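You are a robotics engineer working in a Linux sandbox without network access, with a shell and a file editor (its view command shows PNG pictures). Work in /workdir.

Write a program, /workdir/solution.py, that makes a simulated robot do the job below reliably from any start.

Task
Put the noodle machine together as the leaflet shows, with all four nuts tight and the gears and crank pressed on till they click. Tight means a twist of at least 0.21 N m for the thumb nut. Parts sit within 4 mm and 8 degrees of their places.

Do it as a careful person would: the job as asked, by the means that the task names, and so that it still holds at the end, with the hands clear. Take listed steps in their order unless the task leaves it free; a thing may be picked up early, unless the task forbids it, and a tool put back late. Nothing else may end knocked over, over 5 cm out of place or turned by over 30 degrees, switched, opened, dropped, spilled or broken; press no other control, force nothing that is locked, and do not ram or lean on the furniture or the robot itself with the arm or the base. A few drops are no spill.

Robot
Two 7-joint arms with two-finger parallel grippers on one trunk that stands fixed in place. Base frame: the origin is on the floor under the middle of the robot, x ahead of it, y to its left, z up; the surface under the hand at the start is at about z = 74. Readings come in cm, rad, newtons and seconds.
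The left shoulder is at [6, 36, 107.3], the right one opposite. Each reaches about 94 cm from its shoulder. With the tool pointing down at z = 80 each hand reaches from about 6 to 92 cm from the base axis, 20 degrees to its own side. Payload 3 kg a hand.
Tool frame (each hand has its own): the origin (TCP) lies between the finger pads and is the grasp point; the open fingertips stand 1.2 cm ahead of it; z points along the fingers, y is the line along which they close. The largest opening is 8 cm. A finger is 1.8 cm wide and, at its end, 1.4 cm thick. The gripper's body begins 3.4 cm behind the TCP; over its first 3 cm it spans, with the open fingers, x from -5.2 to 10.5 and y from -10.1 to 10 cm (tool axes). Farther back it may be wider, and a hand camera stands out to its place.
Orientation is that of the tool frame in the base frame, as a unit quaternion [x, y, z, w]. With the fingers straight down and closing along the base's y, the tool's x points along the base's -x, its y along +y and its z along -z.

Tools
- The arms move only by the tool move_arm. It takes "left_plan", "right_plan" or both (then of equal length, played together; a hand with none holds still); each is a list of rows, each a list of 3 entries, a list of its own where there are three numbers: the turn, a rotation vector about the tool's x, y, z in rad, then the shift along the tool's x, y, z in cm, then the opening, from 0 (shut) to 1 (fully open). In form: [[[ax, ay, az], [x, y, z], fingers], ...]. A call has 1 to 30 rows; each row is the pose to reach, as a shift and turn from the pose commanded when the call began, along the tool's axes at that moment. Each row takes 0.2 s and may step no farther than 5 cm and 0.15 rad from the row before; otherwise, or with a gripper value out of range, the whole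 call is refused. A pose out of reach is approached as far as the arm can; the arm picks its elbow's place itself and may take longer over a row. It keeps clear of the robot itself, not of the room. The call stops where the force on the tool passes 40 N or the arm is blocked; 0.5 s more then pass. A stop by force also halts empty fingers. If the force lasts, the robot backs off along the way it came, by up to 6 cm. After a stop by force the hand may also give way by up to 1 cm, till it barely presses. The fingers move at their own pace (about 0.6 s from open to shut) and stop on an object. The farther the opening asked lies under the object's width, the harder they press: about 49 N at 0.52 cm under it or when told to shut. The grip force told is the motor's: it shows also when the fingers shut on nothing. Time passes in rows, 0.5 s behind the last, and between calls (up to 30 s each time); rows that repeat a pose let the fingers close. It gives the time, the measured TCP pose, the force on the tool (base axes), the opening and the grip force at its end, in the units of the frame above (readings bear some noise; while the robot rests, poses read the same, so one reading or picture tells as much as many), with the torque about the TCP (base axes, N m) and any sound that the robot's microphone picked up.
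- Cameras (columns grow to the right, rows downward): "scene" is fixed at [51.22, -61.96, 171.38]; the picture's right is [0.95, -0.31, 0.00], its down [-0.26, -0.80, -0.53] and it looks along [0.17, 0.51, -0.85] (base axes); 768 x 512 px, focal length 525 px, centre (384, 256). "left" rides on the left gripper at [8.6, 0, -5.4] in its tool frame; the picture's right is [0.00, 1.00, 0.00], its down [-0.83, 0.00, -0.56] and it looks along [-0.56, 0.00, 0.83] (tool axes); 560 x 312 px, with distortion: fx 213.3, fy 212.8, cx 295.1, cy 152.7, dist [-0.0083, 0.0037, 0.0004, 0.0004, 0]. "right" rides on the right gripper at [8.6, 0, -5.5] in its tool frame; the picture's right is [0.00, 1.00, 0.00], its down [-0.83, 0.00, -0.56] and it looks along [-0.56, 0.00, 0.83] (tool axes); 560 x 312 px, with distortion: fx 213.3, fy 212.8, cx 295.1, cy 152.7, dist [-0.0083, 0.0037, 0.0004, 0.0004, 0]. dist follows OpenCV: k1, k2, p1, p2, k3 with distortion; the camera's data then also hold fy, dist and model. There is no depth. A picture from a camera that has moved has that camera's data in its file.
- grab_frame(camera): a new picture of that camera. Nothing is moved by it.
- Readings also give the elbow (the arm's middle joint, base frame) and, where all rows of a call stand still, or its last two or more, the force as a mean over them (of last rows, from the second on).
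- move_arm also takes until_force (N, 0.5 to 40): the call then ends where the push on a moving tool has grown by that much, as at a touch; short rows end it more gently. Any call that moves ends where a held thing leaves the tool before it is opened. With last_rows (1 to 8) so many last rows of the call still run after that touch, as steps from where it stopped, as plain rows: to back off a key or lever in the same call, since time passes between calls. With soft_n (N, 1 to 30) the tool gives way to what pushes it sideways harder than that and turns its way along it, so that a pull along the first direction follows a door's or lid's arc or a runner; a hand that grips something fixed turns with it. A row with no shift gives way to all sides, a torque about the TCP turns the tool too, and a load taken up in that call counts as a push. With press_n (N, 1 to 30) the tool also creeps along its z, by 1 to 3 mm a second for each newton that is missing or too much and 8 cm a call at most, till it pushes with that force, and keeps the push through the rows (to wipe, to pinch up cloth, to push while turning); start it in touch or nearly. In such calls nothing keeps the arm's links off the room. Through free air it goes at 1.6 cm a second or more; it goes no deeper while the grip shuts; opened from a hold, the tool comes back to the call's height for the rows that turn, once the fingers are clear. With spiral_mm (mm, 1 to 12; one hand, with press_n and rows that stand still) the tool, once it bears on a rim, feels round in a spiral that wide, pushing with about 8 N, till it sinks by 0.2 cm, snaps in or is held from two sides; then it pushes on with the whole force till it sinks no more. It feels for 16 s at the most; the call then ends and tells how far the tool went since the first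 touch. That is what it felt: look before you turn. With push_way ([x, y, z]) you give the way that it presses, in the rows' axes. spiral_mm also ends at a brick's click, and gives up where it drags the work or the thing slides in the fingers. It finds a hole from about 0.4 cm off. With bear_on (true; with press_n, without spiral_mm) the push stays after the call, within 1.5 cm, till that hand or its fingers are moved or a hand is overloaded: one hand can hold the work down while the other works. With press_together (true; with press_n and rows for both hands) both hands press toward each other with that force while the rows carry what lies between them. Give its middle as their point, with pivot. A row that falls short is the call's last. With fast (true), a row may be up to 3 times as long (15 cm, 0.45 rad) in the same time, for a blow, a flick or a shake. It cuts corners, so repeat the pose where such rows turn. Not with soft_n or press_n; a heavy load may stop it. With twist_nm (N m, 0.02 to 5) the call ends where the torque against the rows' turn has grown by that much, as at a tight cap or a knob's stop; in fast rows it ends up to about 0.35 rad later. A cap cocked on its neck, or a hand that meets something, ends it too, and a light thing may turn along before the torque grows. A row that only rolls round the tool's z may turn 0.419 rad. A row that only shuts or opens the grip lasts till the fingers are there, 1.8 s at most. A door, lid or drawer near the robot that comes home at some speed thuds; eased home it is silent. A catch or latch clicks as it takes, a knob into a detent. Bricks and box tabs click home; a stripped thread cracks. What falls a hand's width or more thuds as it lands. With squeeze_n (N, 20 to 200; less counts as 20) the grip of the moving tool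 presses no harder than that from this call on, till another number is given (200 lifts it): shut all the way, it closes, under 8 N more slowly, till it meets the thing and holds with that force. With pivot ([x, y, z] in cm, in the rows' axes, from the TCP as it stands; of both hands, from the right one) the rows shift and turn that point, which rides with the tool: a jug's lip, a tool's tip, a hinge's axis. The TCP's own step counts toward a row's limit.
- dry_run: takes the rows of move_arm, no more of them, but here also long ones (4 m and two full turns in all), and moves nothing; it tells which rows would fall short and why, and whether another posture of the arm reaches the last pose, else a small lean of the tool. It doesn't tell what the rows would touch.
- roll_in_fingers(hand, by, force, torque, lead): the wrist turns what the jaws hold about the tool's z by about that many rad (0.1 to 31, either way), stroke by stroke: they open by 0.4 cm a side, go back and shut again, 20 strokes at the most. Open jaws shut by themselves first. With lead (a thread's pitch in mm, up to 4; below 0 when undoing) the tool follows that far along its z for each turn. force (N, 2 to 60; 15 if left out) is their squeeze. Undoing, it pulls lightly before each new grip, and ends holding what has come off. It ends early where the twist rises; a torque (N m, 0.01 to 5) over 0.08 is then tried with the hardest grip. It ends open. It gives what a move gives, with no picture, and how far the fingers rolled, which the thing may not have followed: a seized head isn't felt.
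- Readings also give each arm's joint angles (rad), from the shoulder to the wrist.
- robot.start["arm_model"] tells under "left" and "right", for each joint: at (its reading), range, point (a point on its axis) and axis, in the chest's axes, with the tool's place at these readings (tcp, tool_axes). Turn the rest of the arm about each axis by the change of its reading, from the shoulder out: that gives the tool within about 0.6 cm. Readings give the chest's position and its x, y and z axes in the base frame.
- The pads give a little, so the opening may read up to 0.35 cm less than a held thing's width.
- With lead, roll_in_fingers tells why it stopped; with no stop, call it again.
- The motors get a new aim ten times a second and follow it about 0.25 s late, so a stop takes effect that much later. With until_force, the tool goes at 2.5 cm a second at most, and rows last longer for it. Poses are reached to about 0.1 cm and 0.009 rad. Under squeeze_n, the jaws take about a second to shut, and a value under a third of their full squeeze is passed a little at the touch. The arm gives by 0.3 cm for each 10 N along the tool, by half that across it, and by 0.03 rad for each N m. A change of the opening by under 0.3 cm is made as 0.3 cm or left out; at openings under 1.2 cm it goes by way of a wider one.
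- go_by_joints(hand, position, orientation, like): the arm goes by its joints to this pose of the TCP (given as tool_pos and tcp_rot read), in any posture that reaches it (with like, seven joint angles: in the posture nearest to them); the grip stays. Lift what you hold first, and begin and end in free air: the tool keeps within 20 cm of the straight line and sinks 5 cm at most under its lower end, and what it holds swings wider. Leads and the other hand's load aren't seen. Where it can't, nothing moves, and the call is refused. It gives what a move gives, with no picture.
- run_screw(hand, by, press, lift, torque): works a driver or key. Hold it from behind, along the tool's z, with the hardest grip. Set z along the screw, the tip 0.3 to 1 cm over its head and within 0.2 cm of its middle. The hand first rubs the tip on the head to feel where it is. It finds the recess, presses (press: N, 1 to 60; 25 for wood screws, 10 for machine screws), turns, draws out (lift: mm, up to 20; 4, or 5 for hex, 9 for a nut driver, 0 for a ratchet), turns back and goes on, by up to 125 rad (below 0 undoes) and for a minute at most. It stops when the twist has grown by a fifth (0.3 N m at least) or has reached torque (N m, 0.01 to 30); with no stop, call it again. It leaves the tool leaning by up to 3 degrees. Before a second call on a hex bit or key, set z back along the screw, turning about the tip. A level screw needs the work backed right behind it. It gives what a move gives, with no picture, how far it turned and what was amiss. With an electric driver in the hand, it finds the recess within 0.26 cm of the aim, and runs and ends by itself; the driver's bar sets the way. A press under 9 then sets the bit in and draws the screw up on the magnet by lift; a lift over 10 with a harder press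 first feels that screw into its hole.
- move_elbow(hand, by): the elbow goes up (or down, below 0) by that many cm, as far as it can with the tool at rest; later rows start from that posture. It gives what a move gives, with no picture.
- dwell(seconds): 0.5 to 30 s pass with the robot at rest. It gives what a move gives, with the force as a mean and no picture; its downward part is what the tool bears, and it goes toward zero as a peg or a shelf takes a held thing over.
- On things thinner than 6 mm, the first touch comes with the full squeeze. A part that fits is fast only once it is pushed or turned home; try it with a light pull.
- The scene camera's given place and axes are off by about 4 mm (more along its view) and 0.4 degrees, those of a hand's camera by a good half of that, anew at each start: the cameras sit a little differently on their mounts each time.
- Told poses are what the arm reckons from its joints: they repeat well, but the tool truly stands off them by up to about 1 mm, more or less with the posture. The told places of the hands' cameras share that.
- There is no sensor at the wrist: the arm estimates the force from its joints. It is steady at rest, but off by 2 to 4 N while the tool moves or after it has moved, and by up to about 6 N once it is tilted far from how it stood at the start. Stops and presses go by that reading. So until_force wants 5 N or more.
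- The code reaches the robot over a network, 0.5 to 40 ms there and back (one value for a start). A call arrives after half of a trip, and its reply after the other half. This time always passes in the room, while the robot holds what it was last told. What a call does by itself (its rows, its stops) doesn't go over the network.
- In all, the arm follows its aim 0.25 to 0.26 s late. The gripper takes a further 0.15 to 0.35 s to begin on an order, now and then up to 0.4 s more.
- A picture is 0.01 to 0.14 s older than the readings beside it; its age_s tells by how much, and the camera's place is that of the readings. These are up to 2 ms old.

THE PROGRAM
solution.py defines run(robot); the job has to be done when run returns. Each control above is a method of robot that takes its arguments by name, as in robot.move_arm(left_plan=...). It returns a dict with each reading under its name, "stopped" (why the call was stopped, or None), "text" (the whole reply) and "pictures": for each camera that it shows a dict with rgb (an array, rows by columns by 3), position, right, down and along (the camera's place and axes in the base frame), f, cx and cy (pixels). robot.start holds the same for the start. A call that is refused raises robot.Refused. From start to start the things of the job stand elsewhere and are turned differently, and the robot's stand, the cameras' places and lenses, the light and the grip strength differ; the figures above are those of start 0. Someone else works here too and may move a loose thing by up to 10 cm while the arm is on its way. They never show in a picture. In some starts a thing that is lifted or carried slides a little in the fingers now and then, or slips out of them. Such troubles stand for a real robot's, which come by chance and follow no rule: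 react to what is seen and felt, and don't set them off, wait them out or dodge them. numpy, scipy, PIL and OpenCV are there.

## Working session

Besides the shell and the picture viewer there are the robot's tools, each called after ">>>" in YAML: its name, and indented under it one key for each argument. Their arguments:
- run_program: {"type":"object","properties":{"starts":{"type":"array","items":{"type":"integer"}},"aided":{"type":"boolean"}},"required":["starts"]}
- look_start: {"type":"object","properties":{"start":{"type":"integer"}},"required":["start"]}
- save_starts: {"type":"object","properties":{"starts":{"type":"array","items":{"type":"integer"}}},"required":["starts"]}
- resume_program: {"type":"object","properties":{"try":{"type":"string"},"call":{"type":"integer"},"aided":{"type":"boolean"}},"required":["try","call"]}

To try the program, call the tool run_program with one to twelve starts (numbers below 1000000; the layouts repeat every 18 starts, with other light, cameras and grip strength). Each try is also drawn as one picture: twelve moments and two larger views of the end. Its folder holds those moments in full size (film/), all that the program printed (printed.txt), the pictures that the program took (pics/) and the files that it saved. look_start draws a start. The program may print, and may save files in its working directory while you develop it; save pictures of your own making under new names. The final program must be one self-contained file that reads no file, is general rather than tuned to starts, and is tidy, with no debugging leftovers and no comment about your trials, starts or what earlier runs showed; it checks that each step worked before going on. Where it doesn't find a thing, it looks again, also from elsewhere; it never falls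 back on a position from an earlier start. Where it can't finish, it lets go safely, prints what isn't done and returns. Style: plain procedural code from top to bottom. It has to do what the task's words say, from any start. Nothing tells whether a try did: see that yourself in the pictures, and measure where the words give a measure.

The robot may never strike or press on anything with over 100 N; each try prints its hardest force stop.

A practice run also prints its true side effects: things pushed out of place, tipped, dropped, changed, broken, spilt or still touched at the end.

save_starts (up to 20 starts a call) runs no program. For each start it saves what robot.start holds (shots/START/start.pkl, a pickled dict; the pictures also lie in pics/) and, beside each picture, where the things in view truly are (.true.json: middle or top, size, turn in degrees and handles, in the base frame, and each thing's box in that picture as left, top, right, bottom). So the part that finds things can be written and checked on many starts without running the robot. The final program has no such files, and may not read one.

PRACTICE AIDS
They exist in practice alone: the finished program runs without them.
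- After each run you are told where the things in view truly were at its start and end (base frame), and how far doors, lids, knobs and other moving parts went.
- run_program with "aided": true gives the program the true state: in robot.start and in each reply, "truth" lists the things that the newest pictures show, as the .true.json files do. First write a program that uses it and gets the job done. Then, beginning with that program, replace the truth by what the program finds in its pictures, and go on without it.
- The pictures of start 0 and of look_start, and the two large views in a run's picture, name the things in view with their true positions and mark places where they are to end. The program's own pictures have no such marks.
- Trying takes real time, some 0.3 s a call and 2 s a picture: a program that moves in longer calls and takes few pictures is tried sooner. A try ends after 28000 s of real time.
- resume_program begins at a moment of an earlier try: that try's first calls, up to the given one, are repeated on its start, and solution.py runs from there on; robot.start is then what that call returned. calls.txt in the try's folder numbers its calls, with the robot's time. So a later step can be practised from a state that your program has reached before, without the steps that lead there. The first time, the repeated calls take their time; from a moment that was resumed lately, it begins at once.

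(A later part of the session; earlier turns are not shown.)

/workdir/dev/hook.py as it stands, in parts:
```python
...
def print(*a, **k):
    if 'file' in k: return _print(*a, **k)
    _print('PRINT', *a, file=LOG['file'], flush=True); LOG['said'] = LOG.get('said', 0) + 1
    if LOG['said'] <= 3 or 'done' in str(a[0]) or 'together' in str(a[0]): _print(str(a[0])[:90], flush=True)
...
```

>>> run_program:
  starts: [130,131,132,133,134,135]

```text
start 130: the program ran to its end; ended at 2111 s after 581 calls; force stops 0; side effects: none; picture: runs/039_start130/film.png
truly, at the start (base frame, cm): grooved roller middle [58.4, 25.4, 76.6], turned 8.0 degrees; grooved roller middle [65.1, 26.4, 76.6], turned 8.0 degrees; smooth roller middle [71.9, 27.4, 77.0], turned 8.0 degrees; long drive roller middle [78.7, 27.3, 77.0], turned 8.0 degrees; short keeper middle [57.7, -18.6, 75.9], turned -83.0 degrees; short keeper middle [60.9, -31.5, 75.9], turned -78.0 degrees; long keeper middle [59.1, -24.6, 75.9], turned -104.0 degrees; long keeper middle [59.2, -36.4, 75.9], turned -89.0 degrees; top strap middle [87.0, 19.8, 75.6], turned -95.0 degrees; top strap middle [91.6, 19.4, 75.6], turned -95.0 degrees; feed chute middle [91.8, -26.6, 75.2], turned -55.0 degrees; thumb nut middle [66.9, -17.3, 74.8], turned -87.0 degrees; thumb nut middle [74.0, -26.7, 74.8], turned -110.0 degrees; thumb nut middle [67.3, -31.4, 74.8], turned -91.0 degrees; thumb nut middle [61.6, -43.2, 74.8], turned -108.0 degrees; small gear middle [73.1, -17.1, 75.1], turned -83.0 degrees
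truly, at the end (base frame, cm): grooved roller middle [63.0, -3.8, 81.5], turned -180.0 degrees; grooved roller middle [66.6, -3.8, 81.5], turned 180.0 degrees; smooth roller middle [71.2, -3.8, 81.5], turned 180.0 degrees; long drive roller middle [75.8, -4.9, 81.5], turned 0.0 degrees; short keeper middle [64.8, -10.5, 84.0], turned -89.0 degrees; short keeper middle [64.9, 4.5, 84.0], turned -90.0 degrees; long keeper middle [73.5, -10.6, 84.0], turned -90.0 degrees; long keeper middle [73.6, 4.5, 84.0], turned -90.0 degrees; top strap middle [69.6, -10.6, 86.3], turned 0.0 degrees; top strap middle [69.7, 4.4, 86.3], turned 0.0 degrees; feed chute middle [82.3, -3.0, 85.2], turned 90.0 degrees; thumb nut middle [60.3, -10.5, 87.5], turned -119.0 degrees; thumb nut middle [78.9, 4.5, 87.5], turned -72.0 degrees; thumb nut middle [60.3, 4.5, 87.5], turned -64.0 degrees; thumb nut middle [78.9, -10.5, 87.5], turned -30.0 degrees; small gear middle [63.0, -12.4, 81.5], turned -180.0 degrees
the noodle machine is put together

start 131: the program ran to its end; ended at 1989 s after 563 calls; force stops 0; side effects: none; picture: runs/039_start131/film.png
truly, at the start (base frame, cm): grooved roller middle [59.0, 25.7, 76.6], turned 8.0 degrees; grooved roller middle [65.7, 26.6, 76.6], turned 8.0 degrees; smooth roller middle [72.4, 27.5, 77.0], turned 8.0 degrees; long drive roller middle [79.3, 27.4, 77.0], turned 8.0 degrees; short keeper middle [56.6, -18.8, 75.9], turned -87.0 degrees; short keeper middle [57.7, -29.6, 75.9], turned -84.0 degrees; long keeper middle [58.2, -24.0, 75.9], turned -87.0 degrees; long keeper middle [60.7, -35.4, 75.9], turned -116.0 degrees; top strap middle [88.3, 20.9, 75.6], turned -103.0 degrees; top strap middle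 [92.8, 19.9, 75.6], turned -103.0 degrees; feed chute middle [82.3, -31.8, 75.2], turned -95.0 degrees; thumb nut middle [64.1, -16.6, 74.8], turned -73.0 degrees; thumb nut middle [72.1, -25.7, 74.8], turned -101.0 degrees; thumb nut middle [67.2, -30.1, 74.8], turned -90.0 degrees; thumb nut middle [67.0, -41.9, 74.8], turned -101.0 degrees; small gear middle [74.6, -19.7, 75.1], turned -108.0 degrees
truly, at the end (base frame, cm): grooved roller middle [63.0, -3.8, 81.5], turned 180.0 degrees; grooved roller middle [66.7, -4.1, 81.5], turned -180.0 degrees; smooth roller middle [71.2, -3.8, 81.5], turned 180.0 degrees; long drive roller middle [75.8, -4.9, 81.5], turned 0.0 degrees; short keeper middle [64.8, -10.5, 84.0], turned -90.0 degrees; short keeper middle [64.8, 4.5, 84.0], turned -90.0 degrees; long keeper middle [73.5, 4.5, 84.0], turned -89.0 degrees; long keeper middle [73.5, -10.5, 84.0], turned -90.0 degrees; top strap middle [69.6, -10.5, 86.3], turned 0.0 degrees; top strap middle [69.7, 4.4, 86.3], turned 0.0 degrees; feed chute middle [82.2, -3.1, 85.2], turned -90.0 degrees; thumb nut middle [60.3, -10.5, 87.5], turned -76.0 degrees; thumb nut middle [78.9, -10.5, 87.5], turned -60.0 degrees; thumb nut middle [78.9, 4.5, 87.5], turned -35.0 degrees; thumb nut middle [60.3, 4.5, 87.5], turned -73.0 degrees; small gear middle [63.0, -12.4, 81.5], turned 0.0 degrees
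the noodle machine is put together

start 132: the program ran to its end; ended at 2127 s after 607 calls; force stops 0; side effects: none; picture: runs/039_start132/film.png
truly, at the start (base frame, cm): grooved roller middle [57.2, 30.2, 76.6], turned -1.0 degrees; grooved roller middle [64.0, 30.1, 76.6], turned -1.0 degrees; smooth roller middle [70.7, 29.9, 77.0], turned -1.0 degrees; long drive roller middle [77.5, 28.7, 77.0], turned -1.0 degrees; short keeper middle [59.5, -17.9, 75.9], turned -77.0 degrees; short keeper middle [60.8, -28.2, 75.9], turned -74.0 degrees; long keeper middle [60.6, -22.9, 75.9], turned -91.0 degrees; long keeper middle [57.3, -34.1, 75.9], turned -90.0 degrees; top strap middle [85.9, 16.6, 75.6], turned -81.0 degrees; top strap middle [90.5, 17.3, 75.6], turned -81.0 degrees; feed chute middle [89.1, -21.7, 75.2], turned -110.0 degrees; thumb nut middle [69.2, -18.7, 74.8], turned -98.0 degrees; thumb nut middle [69.6, -26.5, 74.8], turned -90.0 degrees; thumb nut middle [67.1, -35.8, 74.8], turned -102.0 degrees; thumb nut middle [69.4, -44.2, 74.8], turned -121.0 degrees; small gear middle [76.8, -20.6, 75.1], turned -98.0 degrees
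truly, at the end (base frame, cm): grooved roller middle [63.0, -3.8, 81.5], turned -180.0 degrees; grooved roller middle [66.6, -4.0, 81.5], turned -180.0 degrees; smooth roller middle [71.2, -3.8, 81.5], turned 180.0 degrees; long drive roller middle [75.8, -4.9, 81.5], turned 0.0 degrees; short keeper middle [64.8, -10.5, 84.0], turned 90.0 degrees; short keeper middle [64.8, 4.5, 84.0], turned -90.0 degrees; long keeper middle [73.5, -10.5, 84.0], turned -90.0 degrees; long keeper middle [73.5, 4.5, 84.0], turned -90.0 degrees; top strap middle [69.5, -10.6, 86.3], turned 0.0 degrees; top strap middle [69.6, 4.4, 86.3], turned 0.0 degrees; feed chute middle [82.3, -3.0, 85.2], turned -90.0 degrees; thumb nut middle [60.3, -10.5, 87.5], turned -99.0 degrees; thumb nut middle [78.9, 4.5, 87.5], turned -59.0 degrees; thumb nut middle [78.9, -10.5, 87.5], turned -84.0 degrees; thumb nut middle [60.3, 4.5, 87.5], turned -95.0 degrees; small gear middle [63.0, -12.4, 81.5], turned 0.0 degrees
grooved roller: it has slid too far in the fingers
short keeper: the fingers met something on their way in
the noodle machine is put together

start 133: the program ran to its end; ended at 2104 s after 603 calls; force stops 0; side effects: none; picture: runs/039_start133/film.png
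truly, at the start (base frame, cm): grooved roller middle [59.0, 21.4, 76.6], turned 6.0 degrees; grooved roller middle [65.7, 22.2, 76.6], turned 6.0 degrees; smooth roller middle [72.5, 23.0, 77.0], turned 6.0 degrees; long drive roller middle [79.3, 22.6, 77.0], turned 6.0 degrees; short keeper middle [58.7, -17.3, 75.9], turned -66.0 degrees; short keeper middle [60.0, -31.1, 75.9], turned -100.0 degrees; long keeper middle [57.9, -25.0, 75.9], turned -97.0 degrees; long keeper middle [59.9, -35.9, 75.9], turned -85.0 degrees; top strap middle [88.4, 21.8, 75.6], turned -83.0 degrees; top strap middle [93.0, 22.4, 75.6], turned -83.0 degrees; feed chute middle [90.8, -23.6, 75.2], turned -110.0 degrees; thumb nut middle [68.6, -17.1, 74.8], turned -63.0 degrees; thumb nut middle [67.6, -29.6, 74.8], turned -117.0 degrees; thumb nut middle [70.0, -23.3, 74.8], turned -97.0 degrees; thumb nut middle [65.1, -45.7, 74.8], turned -73.0 degrees; small gear middle [80.3, -17.6, 75.1], turned -119.0 degrees
truly, at the end (base frame, cm): grooved roller middle [63.0, -3.8, 81.5], turned -180.0 degrees; grooved roller middle [66.6, -4.0, 81.5], turned -180.0 degrees; smooth roller middle [71.2, -3.8, 81.5], turned 0.0 degrees; long drive roller middle [75.8, -4.9, 81.5], turned 0.0 degrees; short keeper middle [64.8, -10.5, 84.0], turned -90.0 degrees; short keeper middle [64.8, 4.5, 84.0], turned -90.0 degrees; long keeper middle [73.5, -10.5, 84.0], turned -90.0 degrees; long keeper middle [73.5, 4.5, 84.0], turned -90.0 degrees; top strap middle [69.5, -10.4, 86.3], turned 0.0 degrees; top strap middle [69.5, 4.4, 86.3], turned 0.0 degrees; feed chute middle [82.2, -3.1, 85.2], turned -90.0 degrees; thumb nut middle [60.3, -10.5, 87.5], turned -79.0 degrees; thumb nut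 middle [78.9, -10.5, 87.5], turned -121.0 degrees; thumb nut middle [78.9, 4.5, 87.5], turned -58.0 degrees; thumb nut middle [60.3, 4.5, 87.5], turned -49.0 degrees; small gear middle [63.0, -12.4, 81.5], turned 0.0 degrees
strap: it is not where it was
nut: the fingers did not close on it as they should
the noodle machine is put together

start 134: the program ran to its end; ended at 2401 s after 768 calls; force stops 1, the hardest at 40 N; side effects: none; picture: runs/039_start134/film.png
truly, at the start (base frame, cm): grooved roller middle [58.6, 25.3, 76.6], turned -14.0 degrees; grooved roller middle [65.2, 23.7, 76.6], turned -14.0 degrees; smooth roller middle [71.8, 22.1, 77.0], turned -14.0 degrees; long drive roller middle [78.1, 19.4, 77.0], turned -14.0 degrees; short keeper middle [59.0, -17.6, 75.9], turned -94.0 degrees; short keeper middle [59.0, -27.6, 75.9], turned -76.0 degrees; long keeper middle [59.4, -23.0, 75.9], turned -87.0 degrees; long keeper middle [59.5, -36.9, 75.9], turned -92.0 degrees; top strap middle [87.9, 23.1, 75.6], turned -88.0 degrees; top strap middle [92.5, 23.2, 75.6], turned -88.0 degrees; feed chute middle [89.9, -25.2, 75.2], turned -90.0 degrees; thumb nut middle [66.8, -19.8, 74.8], turned -112.0 degrees; thumb nut middle [74.6, -27.5, 74.8], turned -87.0 degrees; thumb nut middle [69.7, -26.8, 74.8], turned -82.0 degrees; thumb nut middle [77.7, -41.8, 74.8], turned -81.0 degrees; small gear middle [75.6, -19.4, 75.1], turned -87.0 degrees
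truly, at the end (base frame, cm): grooved roller middle [63.0, -3.9, 81.5], turned 0.0 degrees; grooved roller middle [66.7, -4.1, 81.5], turned -180.0 degrees; smooth roller middle [71.2, -3.8, 81.5], turned -180.0 degrees; long drive roller middle [75.8, -4.9, 81.5], turned 0.0 degrees; short keeper middle [64.8, 4.5, 84.0], turned 90.0 degrees; short keeper middle [64.8, -10.5, 84.0], turned -90.0 degrees; long keeper middle [73.5, -10.5, 84.0], turned -90.0 degrees; long keeper middle [73.5, 4.5, 84.0], turned -90.0 degrees; top strap middle [69.5, -10.6, 86.3], turned 0.0 degrees; top strap middle [69.7, 4.4, 86.3], turned 0.0 degrees; feed chute middle [82.2, -3.0, 85.2], turned -90.0 degrees; thumb nut middle [60.3, -10.5, 87.5], turned -89.0 degrees; thumb nut middle [60.3, 4.5, 87.5], turned -60.0 degrees; thumb nut middle [78.9, -10.5, 87.5], turned -72.0 degrees; thumb nut middle [78.9, 4.5, 87.5], turned -46.0 degrees; small gear middle [62.9, -12.5, 81.5], turned 0.0 degrees
grooved roller: stopped in row 7 (left hand): the held thing left the tool; the commanded pose is now the measured one
grooved roller: stopped in row 5 (left hand): the held thing left the tool; the commanded pose is now the measured one
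short keeper: stopped in row 7 (right hand): the held thing left the tool; the commanded pose is now the measured one
short keeper: it is not where it was
short keeper: the hands cannot meet
strap: it is not where it was
chute: stopped in row 6 (right hand): the held thing left the tool; the commanded pose is now the measured one
chute: stopped in row 10 (right hand): the held thing left the tool; the commanded pose is now the measured one
chute: stopped in row 5 (right hand): the held thing left the tool; the commanded pose is now the measured one
the noodle machine is put together

start 135: the program ran to its end; ended at 2023 s after 594 calls; force stops 0; side effects: none; picture: runs/039_start135/film.png
truly, at the start (base frame, cm): grooved roller middle [58.5, 28.9, 76.6], turned 0.0 degrees; grooved roller middle [65.3, 28.8, 76.6], turned 0.0 degrees; smooth roller middle [72.1, 28.8, 77.0], turned 0.0 degrees; long drive roller middle [78.9, 27.6, 77.0], turned 0.0 degrees; short keeper middle [61.1, -18.9, 75.9], turned -60.0 degrees; short keeper middle [59.5, -33.0, 75.9], turned -99.0 degrees; long keeper middle [60.2, -25.0, 75.9], turned -95.0 degrees; long keeper middle [60.7, -37.9, 75.9], turned -85.0 degrees; top strap middle [87.1, 13.3, 75.6], turned -80.0 degrees; top strap middle [91.7, 14.1, 75.6], turned -80.0 degrees; feed chute middle [82.9, -30.2, 75.2], turned -107.0 degrees; thumb nut middle [68.1, -20.6, 74.8], turned -113.0 degrees; thumb nut middle [67.2, -25.8, 74.8], turned -88.0 degrees; thumb nut middle [71.1, -32.6, 74.8], turned -60.0 degrees; thumb nut middle [75.3, -46.1, 74.8], turned -78.0 degrees; small gear middle [77.5, -17.5, 75.1], turned -113.0 degrees
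truly, at the end (base frame, cm): grooved roller middle [62.9, -3.8, 81.5], turned 180.0 degrees; grooved roller middle [66.6, -3.8, 81.5], turned 180.0 degrees; smooth roller middle [71.2, -3.8, 81.5], turned -180.0 degrees; long drive roller middle [75.8, -4.9, 81.5], turned 0.0 degrees; short keeper middle [64.8, -10.5, 84.0], turned -90.0 degrees; short keeper middle [64.8, 4.5, 84.0], turned -90.0 degrees; long keeper middle [73.5, -10.5, 84.0], turned -90.0 degrees; long keeper middle [73.5, 4.4, 84.0], turned -90.0 degrees; top strap middle [69.6, -10.6, 86.3], turned 0.0 degrees; top strap middle [69.7, 4.4, 86.3], turned 0.0 degrees; feed chute middle [82.2, -3.0, 85.2], turned -90.0 degrees; thumb nut middle [78.9, -10.5, 87.5], turned -77.0 degrees; thumb nut middle [60.3, 4.5, 87.5], turned -75.0 degrees; thumb nut middle [78.9, 4.5, 87.5], turned -28.0 degrees; thumb nut middle [60.3, -10.5, 87.5], turned -68.0 degrees; small gear middle [62.9, -12.4, 81.5], turned 180.0 degrees
strap: it is not where it was
red gear: the fingers did not close on it as they should
the noodle machine is put together
```

```bash
cd /workdir; ls runs/039_start130 runs/039_start130/film; python3 -c "
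from PIL import Image
import glob
for f in sorted(glob.glob('runs/039_start130/film/*'))[-3:]: print(f, Image.open(f).size if f.endswith('png') else '')
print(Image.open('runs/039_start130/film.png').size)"
```

```text
runs/039_start130:
calls.txt
film
film.png
pics
printed.txt
solution.py

runs/039_start130/film:
00_0s.png
01_55s.png
02_105s.png
03_173s.png
04_250s.png
05_398s.png
06_550s.png
07_963s.png
08_1178s.png
09_1497s.png
10_1750s.png
11_2111s.png
runs/039_start130/film/09_1497s.png (640, 400)
runs/039_start130/film/10_1750s.png (640, 400)
runs/039_start130/film/11_2111s.png (640, 400)
(1280, 1000)
```

View /workdir/runs/039_start134/film.png

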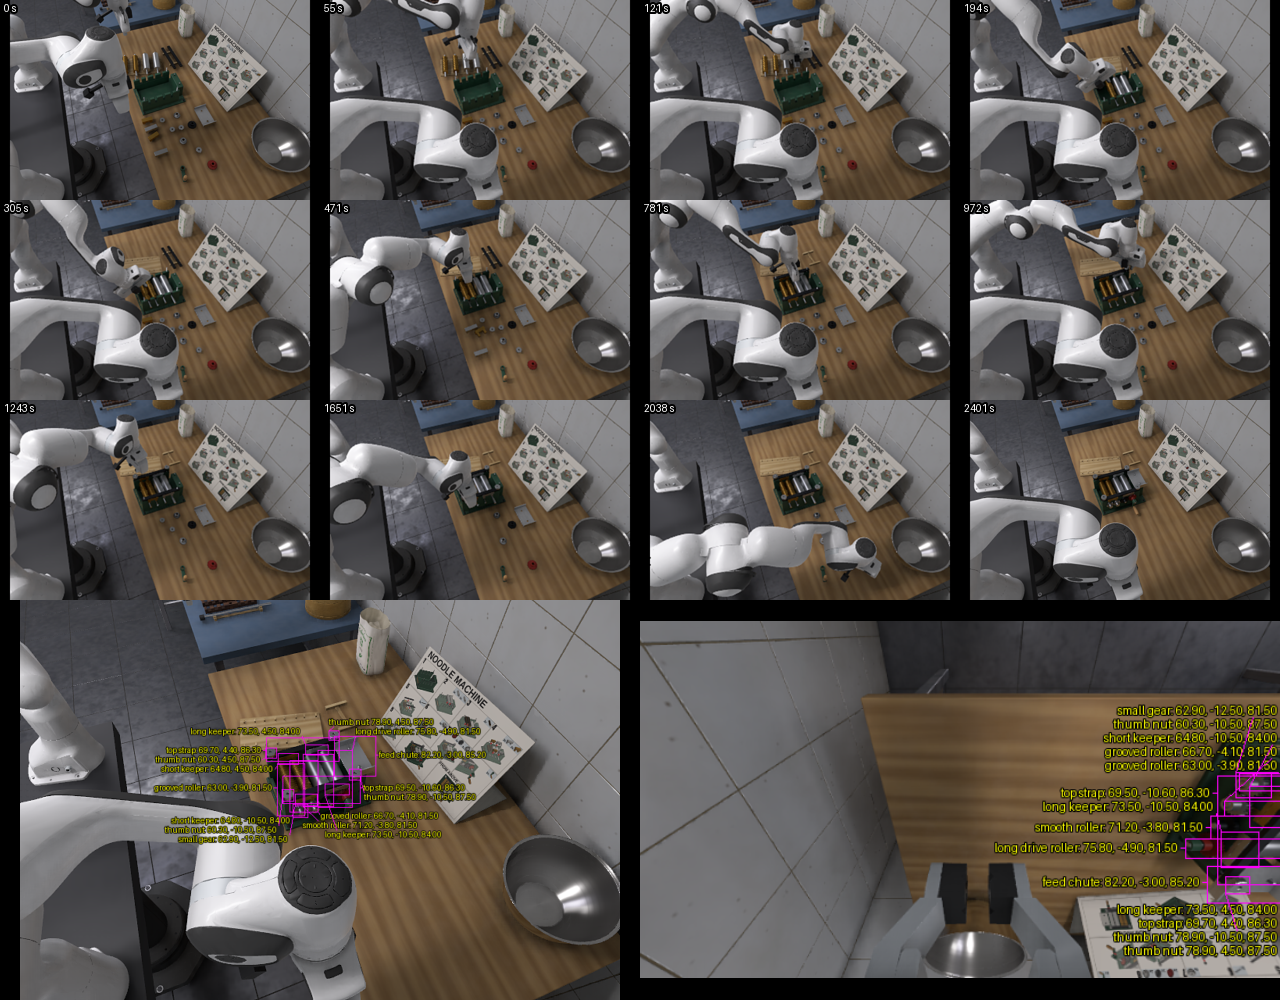

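```bash
cd /workdir; cat > dev/ends.py <<'E'
import sys,glob,cv2,numpy as np
ims=[]
for d in sorted(glob.glob(f'/workdir/runs/{sys.argv[1]}_*')):
    im=cv2.imread(sorted(glob.glob(d+'/film/*.png'))[-1])[110:250,250:430]
    im=cv2.resize(im,None,fx=2.8,fy=2.8,interpolation=cv2.INTER_CUBIC);im=np.clip(im*1.6,0,255).astype(np.uint8)
    cv2.putText(im,d[-3:],(5,20),0,0.7,(0,255,255),2);ims.append(im)
while len(ims)%3: ims.append(ims[0]*0)
cv2.imwrite('/workdir/pics/a.png',np.vstack([np.hstack(ims[i:i+3]) for i in range(0,len(ims),3)]))
E
python3 dev/ends.py 039; tail -5 runs/039_start130/calls.txt | cut -c1-250; grep -c -i snap runs/039_start13*/calls.txt; ls runs/039_start130/pics | tail -4
```

```text
577 2100.6 s move_arm
578 2102.1 s move_arm
579 2102.2 s grab_frame
580 2106.7 s move_arm
581 2111.2 s move_arm
runs/039_start130/calls.txt:0
runs/039_start131/calls.txt:0
runs/039_start132/calls.txt:0
runs/039_start133/calls.txt:0
runs/039_start134/calls.txt:0
runs/039_start135/calls.txt:0
634_right.json
634_right.png
641_right.json
641_right.png
```

View /workdir/pics/a.png

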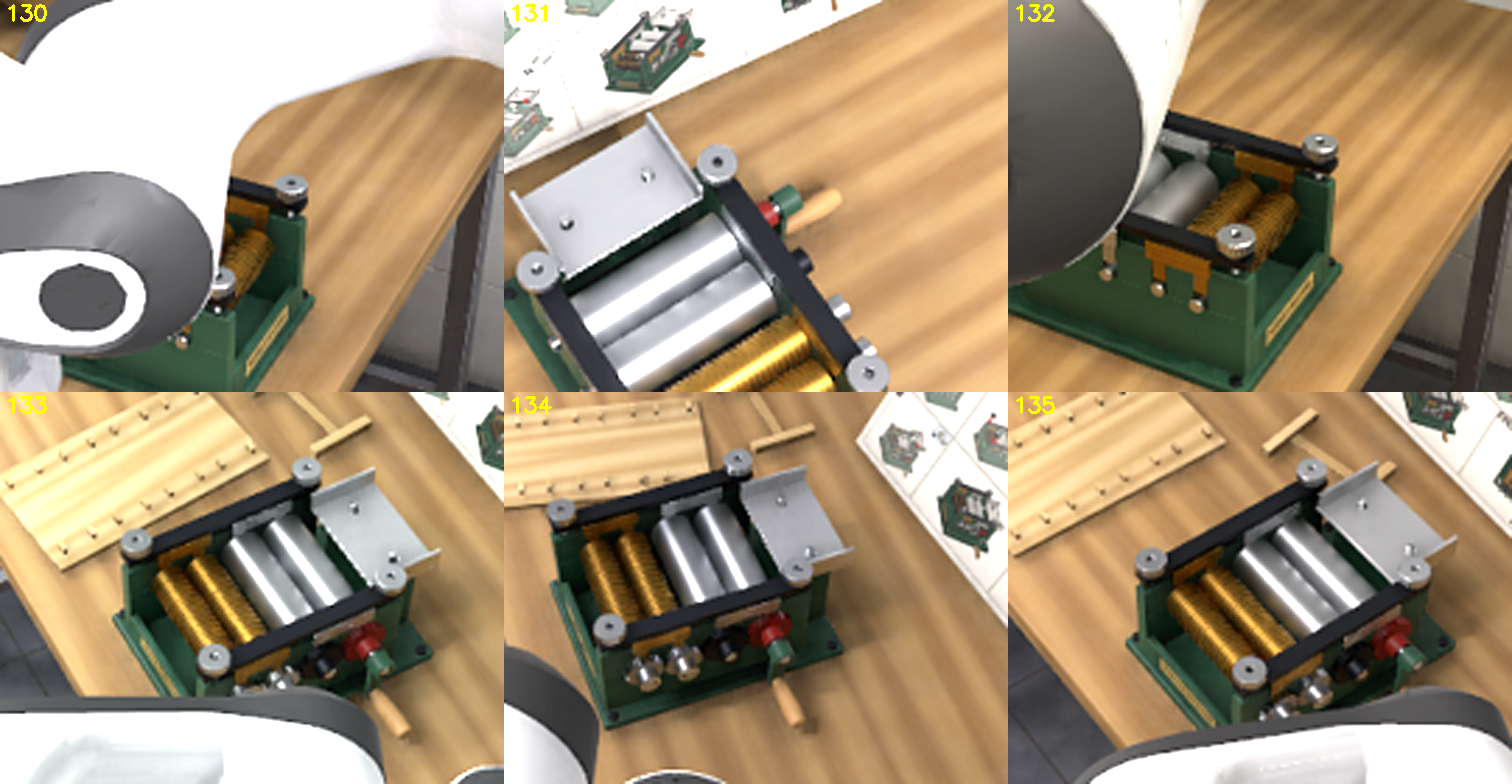

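```bash
cd /workdir; cat > dev/lastpics.py <<'E'
import sys,glob,cv2,numpy as np
rows=[]
for r in sys.argv[1:]:
    fs=sorted(glob.glob(f'/workdir/runs/{r}/pics/*.png'))[-5:]
    film=cv2.imread(f'/workdir/runs/{r}/film.png')[620:980,640:1280]
    ims=[cv2.imread(f) for f in (fs[1],fs[-1])]+[cv2.resize(film,(560,312))]
    rows.append(np.clip(np.hstack(ims)*1.4,0,255).astype(np.uint8))
cv2.imwrite('/workdir/pics/a.png',np.vstack(rows))
E
python3 dev/lastpics.py 039_start130 039_start132
```

```text
(no output)
```

View /workdir/pics/a.png

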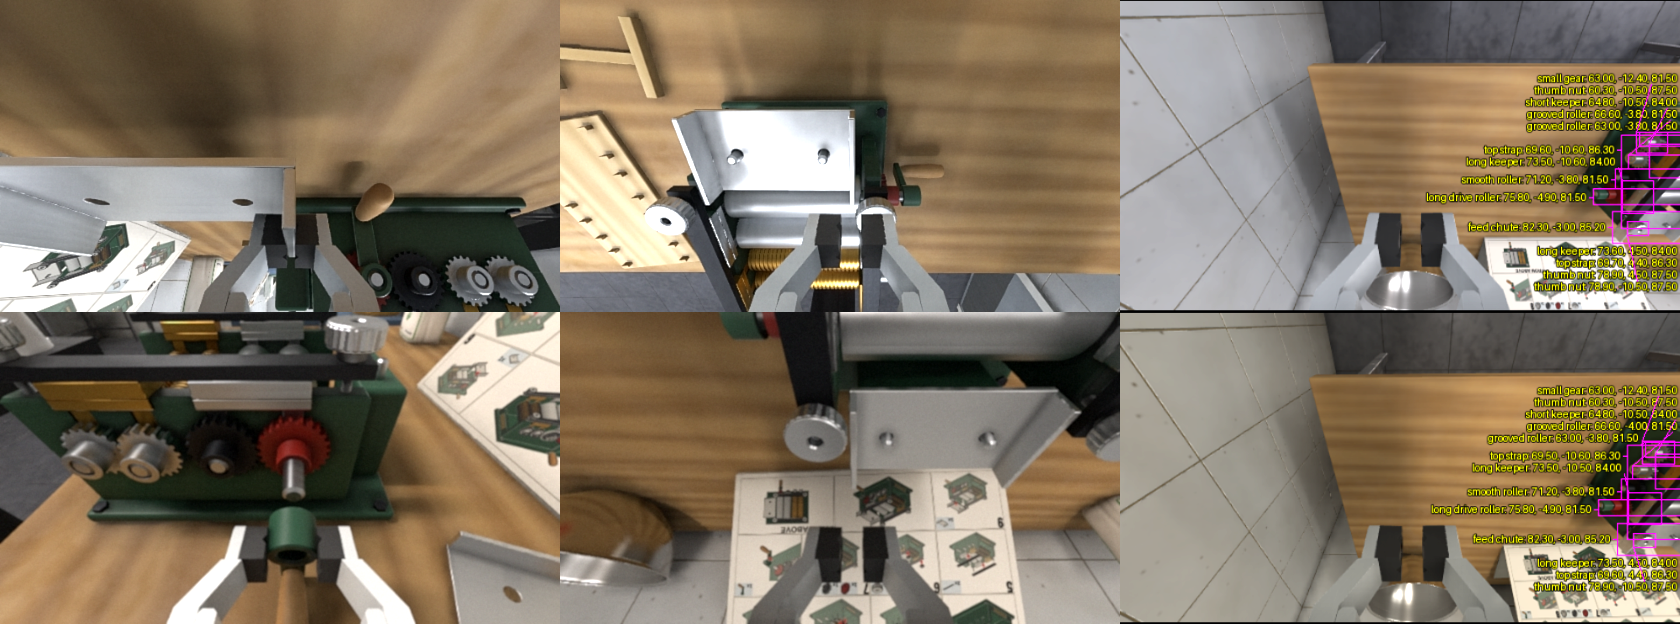

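>>> run_program:
  starts: [136,137,138,139,140,141]

```text
start 136: the program ran to its end; ended at 2131 s after 600 calls; force stops 0; side effects: none; picture: runs/040_start136/film.png
truly, at the start (base frame, cm): grooved roller middle [58.5, 40.3, 76.6], turned -5.0 degrees; grooved roller middle [65.3, 39.7, 76.6], turned -5.0 degrees; smooth roller middle [72.1, 39.1, 77.0], turned -5.0 degrees; long drive roller middle [78.7, 37.4, 77.0], turned -5.0 degrees; short keeper middle [59.4, -6.5, 75.9], turned -98.0 degrees; short keeper middle [57.3, -20.7, 75.9], turned -106.0 degrees; long keeper middle [58.9, -12.8, 75.9], turned -101.0 degrees; long keeper middle [56.8, -27.4, 75.9], turned -86.0 degrees; top strap middle [89.6, 36.0, 75.6], turned -75.0 degrees; top strap middle [94.1, 37.3, 75.6], turned -75.0 degrees; feed chute middle [83.3, -22.4, 75.2], turned -86.0 degrees; thumb nut middle [69.0, -10.7, 74.8], turned -88.0 degrees; thumb nut middle [66.8, -19.6, 74.8], turned -74.0 degrees; thumb nut middle [64.5, -26.1, 74.8], turned -95.0 degrees; thumb nut middle [68.7, -33.8, 74.8], turned -97.0 degrees; small gear middle [79.7, -11.1, 75.1], turned -77.0 degrees
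truly, at the end (base frame, cm): grooved roller middle [63.0, 6.2, 81.5], turned 0.0 degrees; grooved roller middle [66.6, 6.1, 81.5], turned -180.0 degrees; smooth roller middle [71.2, 6.2, 81.5], turned 0.0 degrees; long drive roller middle [75.8, 5.1, 81.5], turned 0.0 degrees; short keeper middle [64.8, -0.5, 84.0], turned -90.0 degrees; short keeper middle [64.8, 14.5, 84.0], turned -90.0 degrees; long keeper middle [73.5, 14.5, 84.0], turned -90.0 degrees; long keeper middle [73.5, -0.5, 84.0], turned -90.0 degrees; top strap middle [69.5, -0.4, 86.3], turned 0.0 degrees; top strap middle [69.7, 14.4, 86.3], turned 0.0 degrees; feed chute middle [82.1, 7.0, 85.2], turned -90.0 degrees; thumb nut middle [78.9, 14.5, 87.5], turned 175.0 degrees; thumb nut middle [60.3, -0.5, 87.5], turned -102.0 degrees; thumb nut middle [78.9, -0.5, 87.5], turned -69.0 degrees; thumb nut middle [60.3, 14.5, 87.5], turned -53.0 degrees; small gear middle [66.7, -2.5, 81.5], turned -180.0 degrees
strap: it is not where it was
nut: it is not where it was
the noodle machine is put together

start 137: the program ran to its end; ended at 2547 s after 731 calls; force stops 0; side effects: none; picture: runs/040_start137/film.png
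truly, at the start (base frame, cm): grooved roller middle [58.6, 22.2, 76.6], turned -10.0 degrees; grooved roller middle [65.3, 21.0, 76.6], turned -10.0 degrees; smooth roller middle [72.0, 19.8, 77.0], turned -10.0 degrees; long drive roller middle [78.5, 17.5, 77.0], turned -10.0 degrees; short keeper middle [57.8, -15.3, 75.9], turned -100.0 degrees; short keeper middle [60.7, -28.8, 75.9], turned -92.0 degrees; long keeper middle [60.7, -24.7, 75.9], turned -88.0 degrees; long keeper middle [60.6, -34.7, 75.9], turned -77.0 degrees; top strap middle [87.6, 26.9, 75.6], turned -81.0 degrees; top strap middle [92.1, 27.5, 75.6], turned -81.0 degrees; feed chute middle [86.9, -21.0, 75.2], turned -84.0 degrees; thumb nut middle [69.2, -17.1, 74.8], turned -89.0 degrees; thumb nut middle [68.4, -29.0, 74.8], turned -113.0 degrees; thumb nut middle [74.3, -38.1, 74.8], turned -96.0 degrees; thumb nut middle [68.1, -41.8, 74.8], turned -118.0 degrees; small gear middle [76.1, -22.5, 75.1], turned -97.0 degrees
truly, at the end (base frame, cm): grooved roller middle [63.0, -3.8, 81.5], turned 0.0 degrees; grooved roller middle [66.7, -3.8, 81.5], turned -180.0 degrees; smooth roller middle [71.2, -3.8, 81.5], turned 180.0 degrees; long drive roller middle [75.8, -4.9, 81.5], turned 0.0 degrees; short keeper middle [64.8, 4.5, 84.0], turned 90.0 degrees; short keeper middle [64.8, -10.5, 84.0], turned -90.0 degrees; long keeper middle [73.5, -10.5, 84.0], turned -90.0 degrees; long keeper middle [73.5, 4.5, 84.0], turned -90.0 degrees; top strap middle [69.6, -10.6, 86.3], turned 0.0 degrees; top strap middle [69.6, 4.5, 86.3], turned 0.0 degrees; feed chute middle [82.3, -3.0, 85.2], turned -90.0 degrees; thumb nut middle [78.9, -10.5, 87.5], turned -82.0 degrees; thumb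 nut middle [60.3, -10.5, 87.5], turned -84.0 degrees; thumb nut middle [60.3, 4.5, 87.5], turned -46.0 degrees; small gear middle [63.0, -12.4, 81.5], turned 0.0 degrees; small gear middle [66.7, -12.4, 81.5], turned -180.0 degrees
nut: stopped in row 12 (right hand): the held thing left the tool; the commanded pose is now the measured one
nut: stopped in row 7 (right hand): the held thing left the tool; the commanded pose is now the measured one
nut: stopped in row 6 (left hand): the held thing left the tool; the commanded pose is now the measured one
the noodle machine is put together

start 138: the program ran to its end; ended at 2227 s after 661 calls; force stops 0; side effects: none; picture: runs/040_start138/film.png
truly, at the start (base frame, cm): grooved roller middle [58.2, 25.1, 76.6], turned -8.0 degrees; grooved roller middle [64.9, 24.1, 76.6], turned -8.0 degrees; smooth roller middle [71.7, 23.1, 77.0], turned -8.0 degrees; long drive roller middle [78.2, 21.1, 77.0], turned -8.0 degrees; short keeper middle [59.3, -20.2, 75.9], turned -79.0 degrees; short keeper middle [57.8, -29.6, 75.9], turned -74.0 degrees; long keeper middle [60.3, -24.9, 75.9], turned -84.0 degrees; long keeper middle [59.2, -36.7, 75.9], turned -56.0 degrees; top strap middle [89.2, 24.8, 75.6], turned -101.0 degrees; top strap middle [93.8, 23.9, 75.6], turned -101.0 degrees; feed chute middle [82.7, -27.6, 75.2], turned -88.0 degrees; thumb nut middle [68.1, -17.8, 74.8], turned -88.0 degrees; thumb nut middle [73.8, -19.3, 74.8], turned -88.0 degrees; thumb nut middle [66.0, -33.8, 74.8], turned -116.0 degrees; thumb nut middle [63.4, -42.6, 74.8], turned -95.0 degrees; small gear middle [80.2, -17.7, 75.1], turned -89.0 degrees
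truly, at the end (base frame, cm): grooved roller middle [63.0, -3.8, 81.5], turned 180.0 degrees; grooved roller middle [66.7, -4.1, 81.5], turned 0.0 degrees; smooth roller middle [71.2, -3.8, 81.5], turned 180.0 degrees; long drive roller middle [75.8, -4.9, 81.5], turned 0.0 degrees; short keeper middle [64.8, 4.5, 84.0], turned 90.0 degrees; short keeper middle [64.8, -10.5, 84.0], turned -90.0 degrees; long keeper middle [73.5, -10.5, 84.0], turned -90.0 degrees; long keeper middle [73.5, 4.5, 84.0], turned -90.0 degrees; top strap middle [69.6, -10.6, 86.3], turned 0.0 degrees; top strap middle [69.7, 4.4, 86.3], turned 0.0 degrees; feed chute middle [82.3, -3.0, 85.2], turned -90.0 degrees; thumb nut middle [60.3, -10.5, 87.5], turned -122.0 degrees; thumb nut middle [78.9, -10.5, 87.5], turned -93.0 degrees; thumb nut middle [78.9, 4.5, 87.5], turned -76.0 degrees; small gear middle [63.0, -12.4, 81.5], turned 0.0 degrees; small gear middle [66.7, -12.7, 81.5], turned -180.0 degrees
short keeper: the fingers did not close on it as they should
strap: it is not where it was
strap: it is not where it was
the noodle machine is put together

start 139: the program ran to its end; ended at 2055 s after 579 calls; force stops 0; side effects: none; picture: runs/040_start139/film.png
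truly, at the start (base frame, cm): grooved roller middle [58.9, 28.5, 76.6], turned 11.0 degrees; grooved roller middle [65.6, 29.7, 76.6], turned 11.0 degrees; smooth roller middle [72.3, 31.0, 77.0], turned 11.0 degrees; long drive roller middle [79.2, 31.2, 77.0], turned 11.0 degrees; short keeper middle [59.7, -17.6, 75.9], turned -88.0 degrees; short keeper middle [60.3, -29.6, 75.9], turned -108.0 degrees; long keeper middle [57.9, -24.0, 75.9], turned -75.0 degrees; long keeper middle [58.3, -35.7, 75.9], turned -65.0 degrees; top strap middle [87.8, 19.9, 75.6], turned -86.0 degrees; top strap middle [92.4, 20.2, 75.6], turned -86.0 degrees; feed chute middle [82.7, -21.5, 75.2], turned -89.0 degrees; thumb nut middle [66.5, -16.8, 74.8], turned -82.0 degrees; thumb nut middle [64.6, -24.0, 74.8], turned -87.0 degrees; thumb nut middle [65.4, -36.4, 74.8], turned -112.0 degrees; thumb nut middle [78.5, -46.3, 74.8], turned -104.0 degrees; small gear middle [73.9, -24.2, 75.1], turned -111.0 degrees
truly, at the end (base frame, cm): grooved roller middle [63.0, -3.8, 81.5], turned 0.0 degrees; grooved roller middle [66.7, -4.0, 81.5], turned -180.0 degrees; smooth roller middle [71.2, -3.8, 81.5], turned 0.0 degrees; long drive roller middle [75.8, -4.9, 81.5], turned 0.0 degrees; short keeper middle [64.8, -10.5, 84.0], turned 90.0 degrees; short keeper middle [64.8, 4.5, 84.0], turned -90.0 degrees; long keeper middle [73.5, 4.5, 84.0], turned -90.0 degrees; long keeper middle [73.5, -10.5, 84.0], turned -91.0 degrees; top strap middle [69.6, -10.5, 86.3], turned 0.0 degrees; top strap middle [69.7, 4.6, 86.3], turned 0.0 degrees; feed chute middle [82.2, -3.0, 85.2], turned -90.0 degrees; thumb nut middle [60.3, -10.5, 87.5], turned 38.0 degrees; thumb nut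 middle [60.3, 4.5, 87.5], turned -76.0 degrees; thumb nut middle [78.9, -10.5, 87.5], turned -60.0 degrees; thumb nut middle [78.9, 4.5, 87.5], turned -32.0 degrees; small gear middle [63.0, -12.4, 81.5], turned 0.0 degrees
the noodle machine is put together

start 140: the program ran to its end; ended at 2173 s after 631 calls; force stops 0; side effects: none; picture: runs/040_start140/film.png
truly, at the start (base frame, cm): grooved roller middle [58.6, 26.4, 76.6], turned 2.0 degrees; grooved roller middle [65.4, 26.7, 76.6], turned 2.0 degrees; smooth roller middle [72.2, 26.9, 77.0], turned 2.0 degrees; long drive roller middle [79.0, 26.1, 77.0], turned 2.0 degrees; short keeper middle [56.8, -15.7, 75.9], turned -97.0 degrees; short keeper middle [62.4, -30.3, 75.9], turned -90.0 degrees; long keeper middle [57.5, -25.4, 75.9], turned -99.0 degrees; long keeper middle [59.2, -35.6, 75.9], turned -90.0 degrees; top strap middle [86.7, 21.5, 75.6], turned -95.0 degrees; top strap middle [91.3, 21.1, 75.6], turned -95.0 degrees; feed chute middle [88.8, -32.3, 75.2], turned -103.0 degrees; thumb nut middle [74.1, -16.5, 74.8], turned -102.0 degrees; thumb nut middle [72.2, -23.0, 74.8], turned -90.0 degrees; thumb nut middle [72.6, -35.5, 74.8], turned -87.0 degrees; thumb nut middle [67.3, -38.7, 74.8], turned -91.0 degrees; small gear middle [79.8, -23.1, 75.1], turned -79.0 degrees
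truly, at the end (base frame, cm): grooved roller middle [63.0, -3.8, 81.5], turned -180.0 degrees; grooved roller middle [66.6, -4.0, 81.5], turned -180.0 degrees; smooth roller middle [71.2, -3.8, 81.5], turned -180.0 degrees; long drive roller middle [75.8, -4.9, 81.5], turned 0.0 degrees; short keeper middle [64.8, -10.5, 84.0], turned 90.0 degrees; short keeper middle [64.8, 4.5, 84.0], turned -90.0 degrees; long keeper middle [73.5, 4.5, 84.0], turned -90.0 degrees; long keeper middle [73.5, -10.5, 84.0], turned -90.0 degrees; top strap middle [69.6, -10.5, 86.3], turned 0.0 degrees; top strap middle [69.6, 4.5, 86.3], turned 0.0 degrees; feed chute middle [82.2, -2.9, 85.2], turned -90.0 degrees; thumb nut middle [60.3, -10.5, 87.5], turned -8.0 degrees; thumb nut middle [60.3, 4.5, 87.5], turned -75.0 degrees; thumb nut middle [78.9, 4.5, 87.5], turned -109.0 degrees; thumb nut middle [78.9, -10.5, 87.5], turned -89.0 degrees; small gear middle [63.0, -12.4, 81.5], turned -180.0 degrees
short keeper: stopped in row 6 (right hand): the held thing left the tool; the commanded pose is now the measured one
strap: stopped in row 7 (left hand): the held thing left the tool; the commanded pose is now the measured one
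nut: stopped in row 6 (left hand): the held thing left the tool; the commanded pose is now the measured one
the noodle machine is put together

start 141: the program ran to its end; ended at 2078 s after 622 calls; force stops 0; side effects: none; picture: runs/040_start141/film.png
truly, at the start (base frame, cm): grooved roller middle [59.1, 19.3, 76.6], turned -3.0 degrees; grooved roller middle [65.9, 18.9, 76.6], turned -3.0 degrees; smooth roller middle [72.7, 18.5, 77.0], turned -3.0 degrees; long drive roller middle [79.4, 17.0, 77.0], turned -3.0 degrees; short keeper middle [59.0, -18.1, 75.9], turned -119.0 degrees; short keeper middle [59.6, -30.6, 75.9], turned -77.0 degrees; long keeper middle [59.8, -25.0, 75.9], turned -76.0 degrees; long keeper middle [60.7, -35.8, 75.9], turned -96.0 degrees; top strap middle [88.6, 19.8, 75.6], turned -81.0 degrees; top strap middle [93.1, 20.5, 75.6], turned -81.0 degrees; feed chute middle [86.1, -22.6, 75.2], turned -93.0 degrees; thumb nut middle [69.7, -19.5, 74.8], turned -87.0 degrees; thumb nut middle [70.2, -27.9, 74.8], turned -61.0 degrees; thumb nut middle [75.8, -27.6, 74.8], turned -67.0 degrees; thumb nut middle [75.4, -40.9, 74.8], turned -93.0 degrees; small gear middle [74.6, -21.3, 75.1], turned -90.0 degrees
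truly, at the end (base frame, cm): grooved roller middle [63.0, -3.8, 81.5], turned 0.0 degrees; grooved roller middle [66.7, -4.0, 81.5], turned -180.0 degrees; smooth roller middle [71.2, -3.8, 81.5], turned 0.0 degrees; long drive roller middle [75.8, -4.9, 81.5], turned 0.0 degrees; short keeper middle [64.8, -10.5, 84.0], turned -90.0 degrees; short keeper middle [64.8, 4.5, 84.0], turned -90.0 degrees; long keeper middle [73.5, -10.5, 84.0], turned -90.0 degrees; long keeper middle [73.5, 4.5, 84.0], turned -90.0 degrees; top strap middle [69.6, -10.5, 86.3], turned 0.0 degrees; top strap middle [69.6, 4.4, 86.3], turned 0.0 degrees; feed chute middle [82.2, -3.1, 85.2], turned -90.0 degrees; thumb nut middle [60.3, -10.5, 87.5], turned -93.0 degrees; thumb nut middle [78.9, -10.5, 87.5], turned -9.0 degrees; thumb nut middle [60.3, 4.5, 87.5], turned -39.0 degrees; thumb nut middle [78.9, 4.5, 87.5], turned -55.0 degrees; small gear middle [63.0, -12.4, 81.5], turned 0.0 degrees
long keeper: it is not where it was
chute: stopped in row 8 (right hand): the held thing left the tool; the commanded pose is now the measured one
the noodle machine is put together
```

```bash
cd /workdir; python3 dev/ends.py 040; cp pics/a.png pics/b.png; cat > dev/lastpics.py <<'E'
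import sys,glob,cv2,numpy as np
rows=[]
for r in sys.argv[1:]:
    fs=sorted(glob.glob(f'/workdir/runs/{r}/pics/*.png'))
    ims=[cv2.imread(f) for f in (fs[-4],fs[-3],fs[-1])]
    cv2.putText(ims[0],r[-3:],(5,20),0,0.7,(0,255,255),2)
    rows.append(np.clip(np.hstack(ims)*1.4,0,255).astype(np.uint8))
cv2.imwrite('/workdir/pics/a.png',np.vstack(rows))
E
python3 dev/lastpics.py 040_start136 040_start137 040_start138 040_start139 040_start140 040_start141
```

```text
(no output)
```

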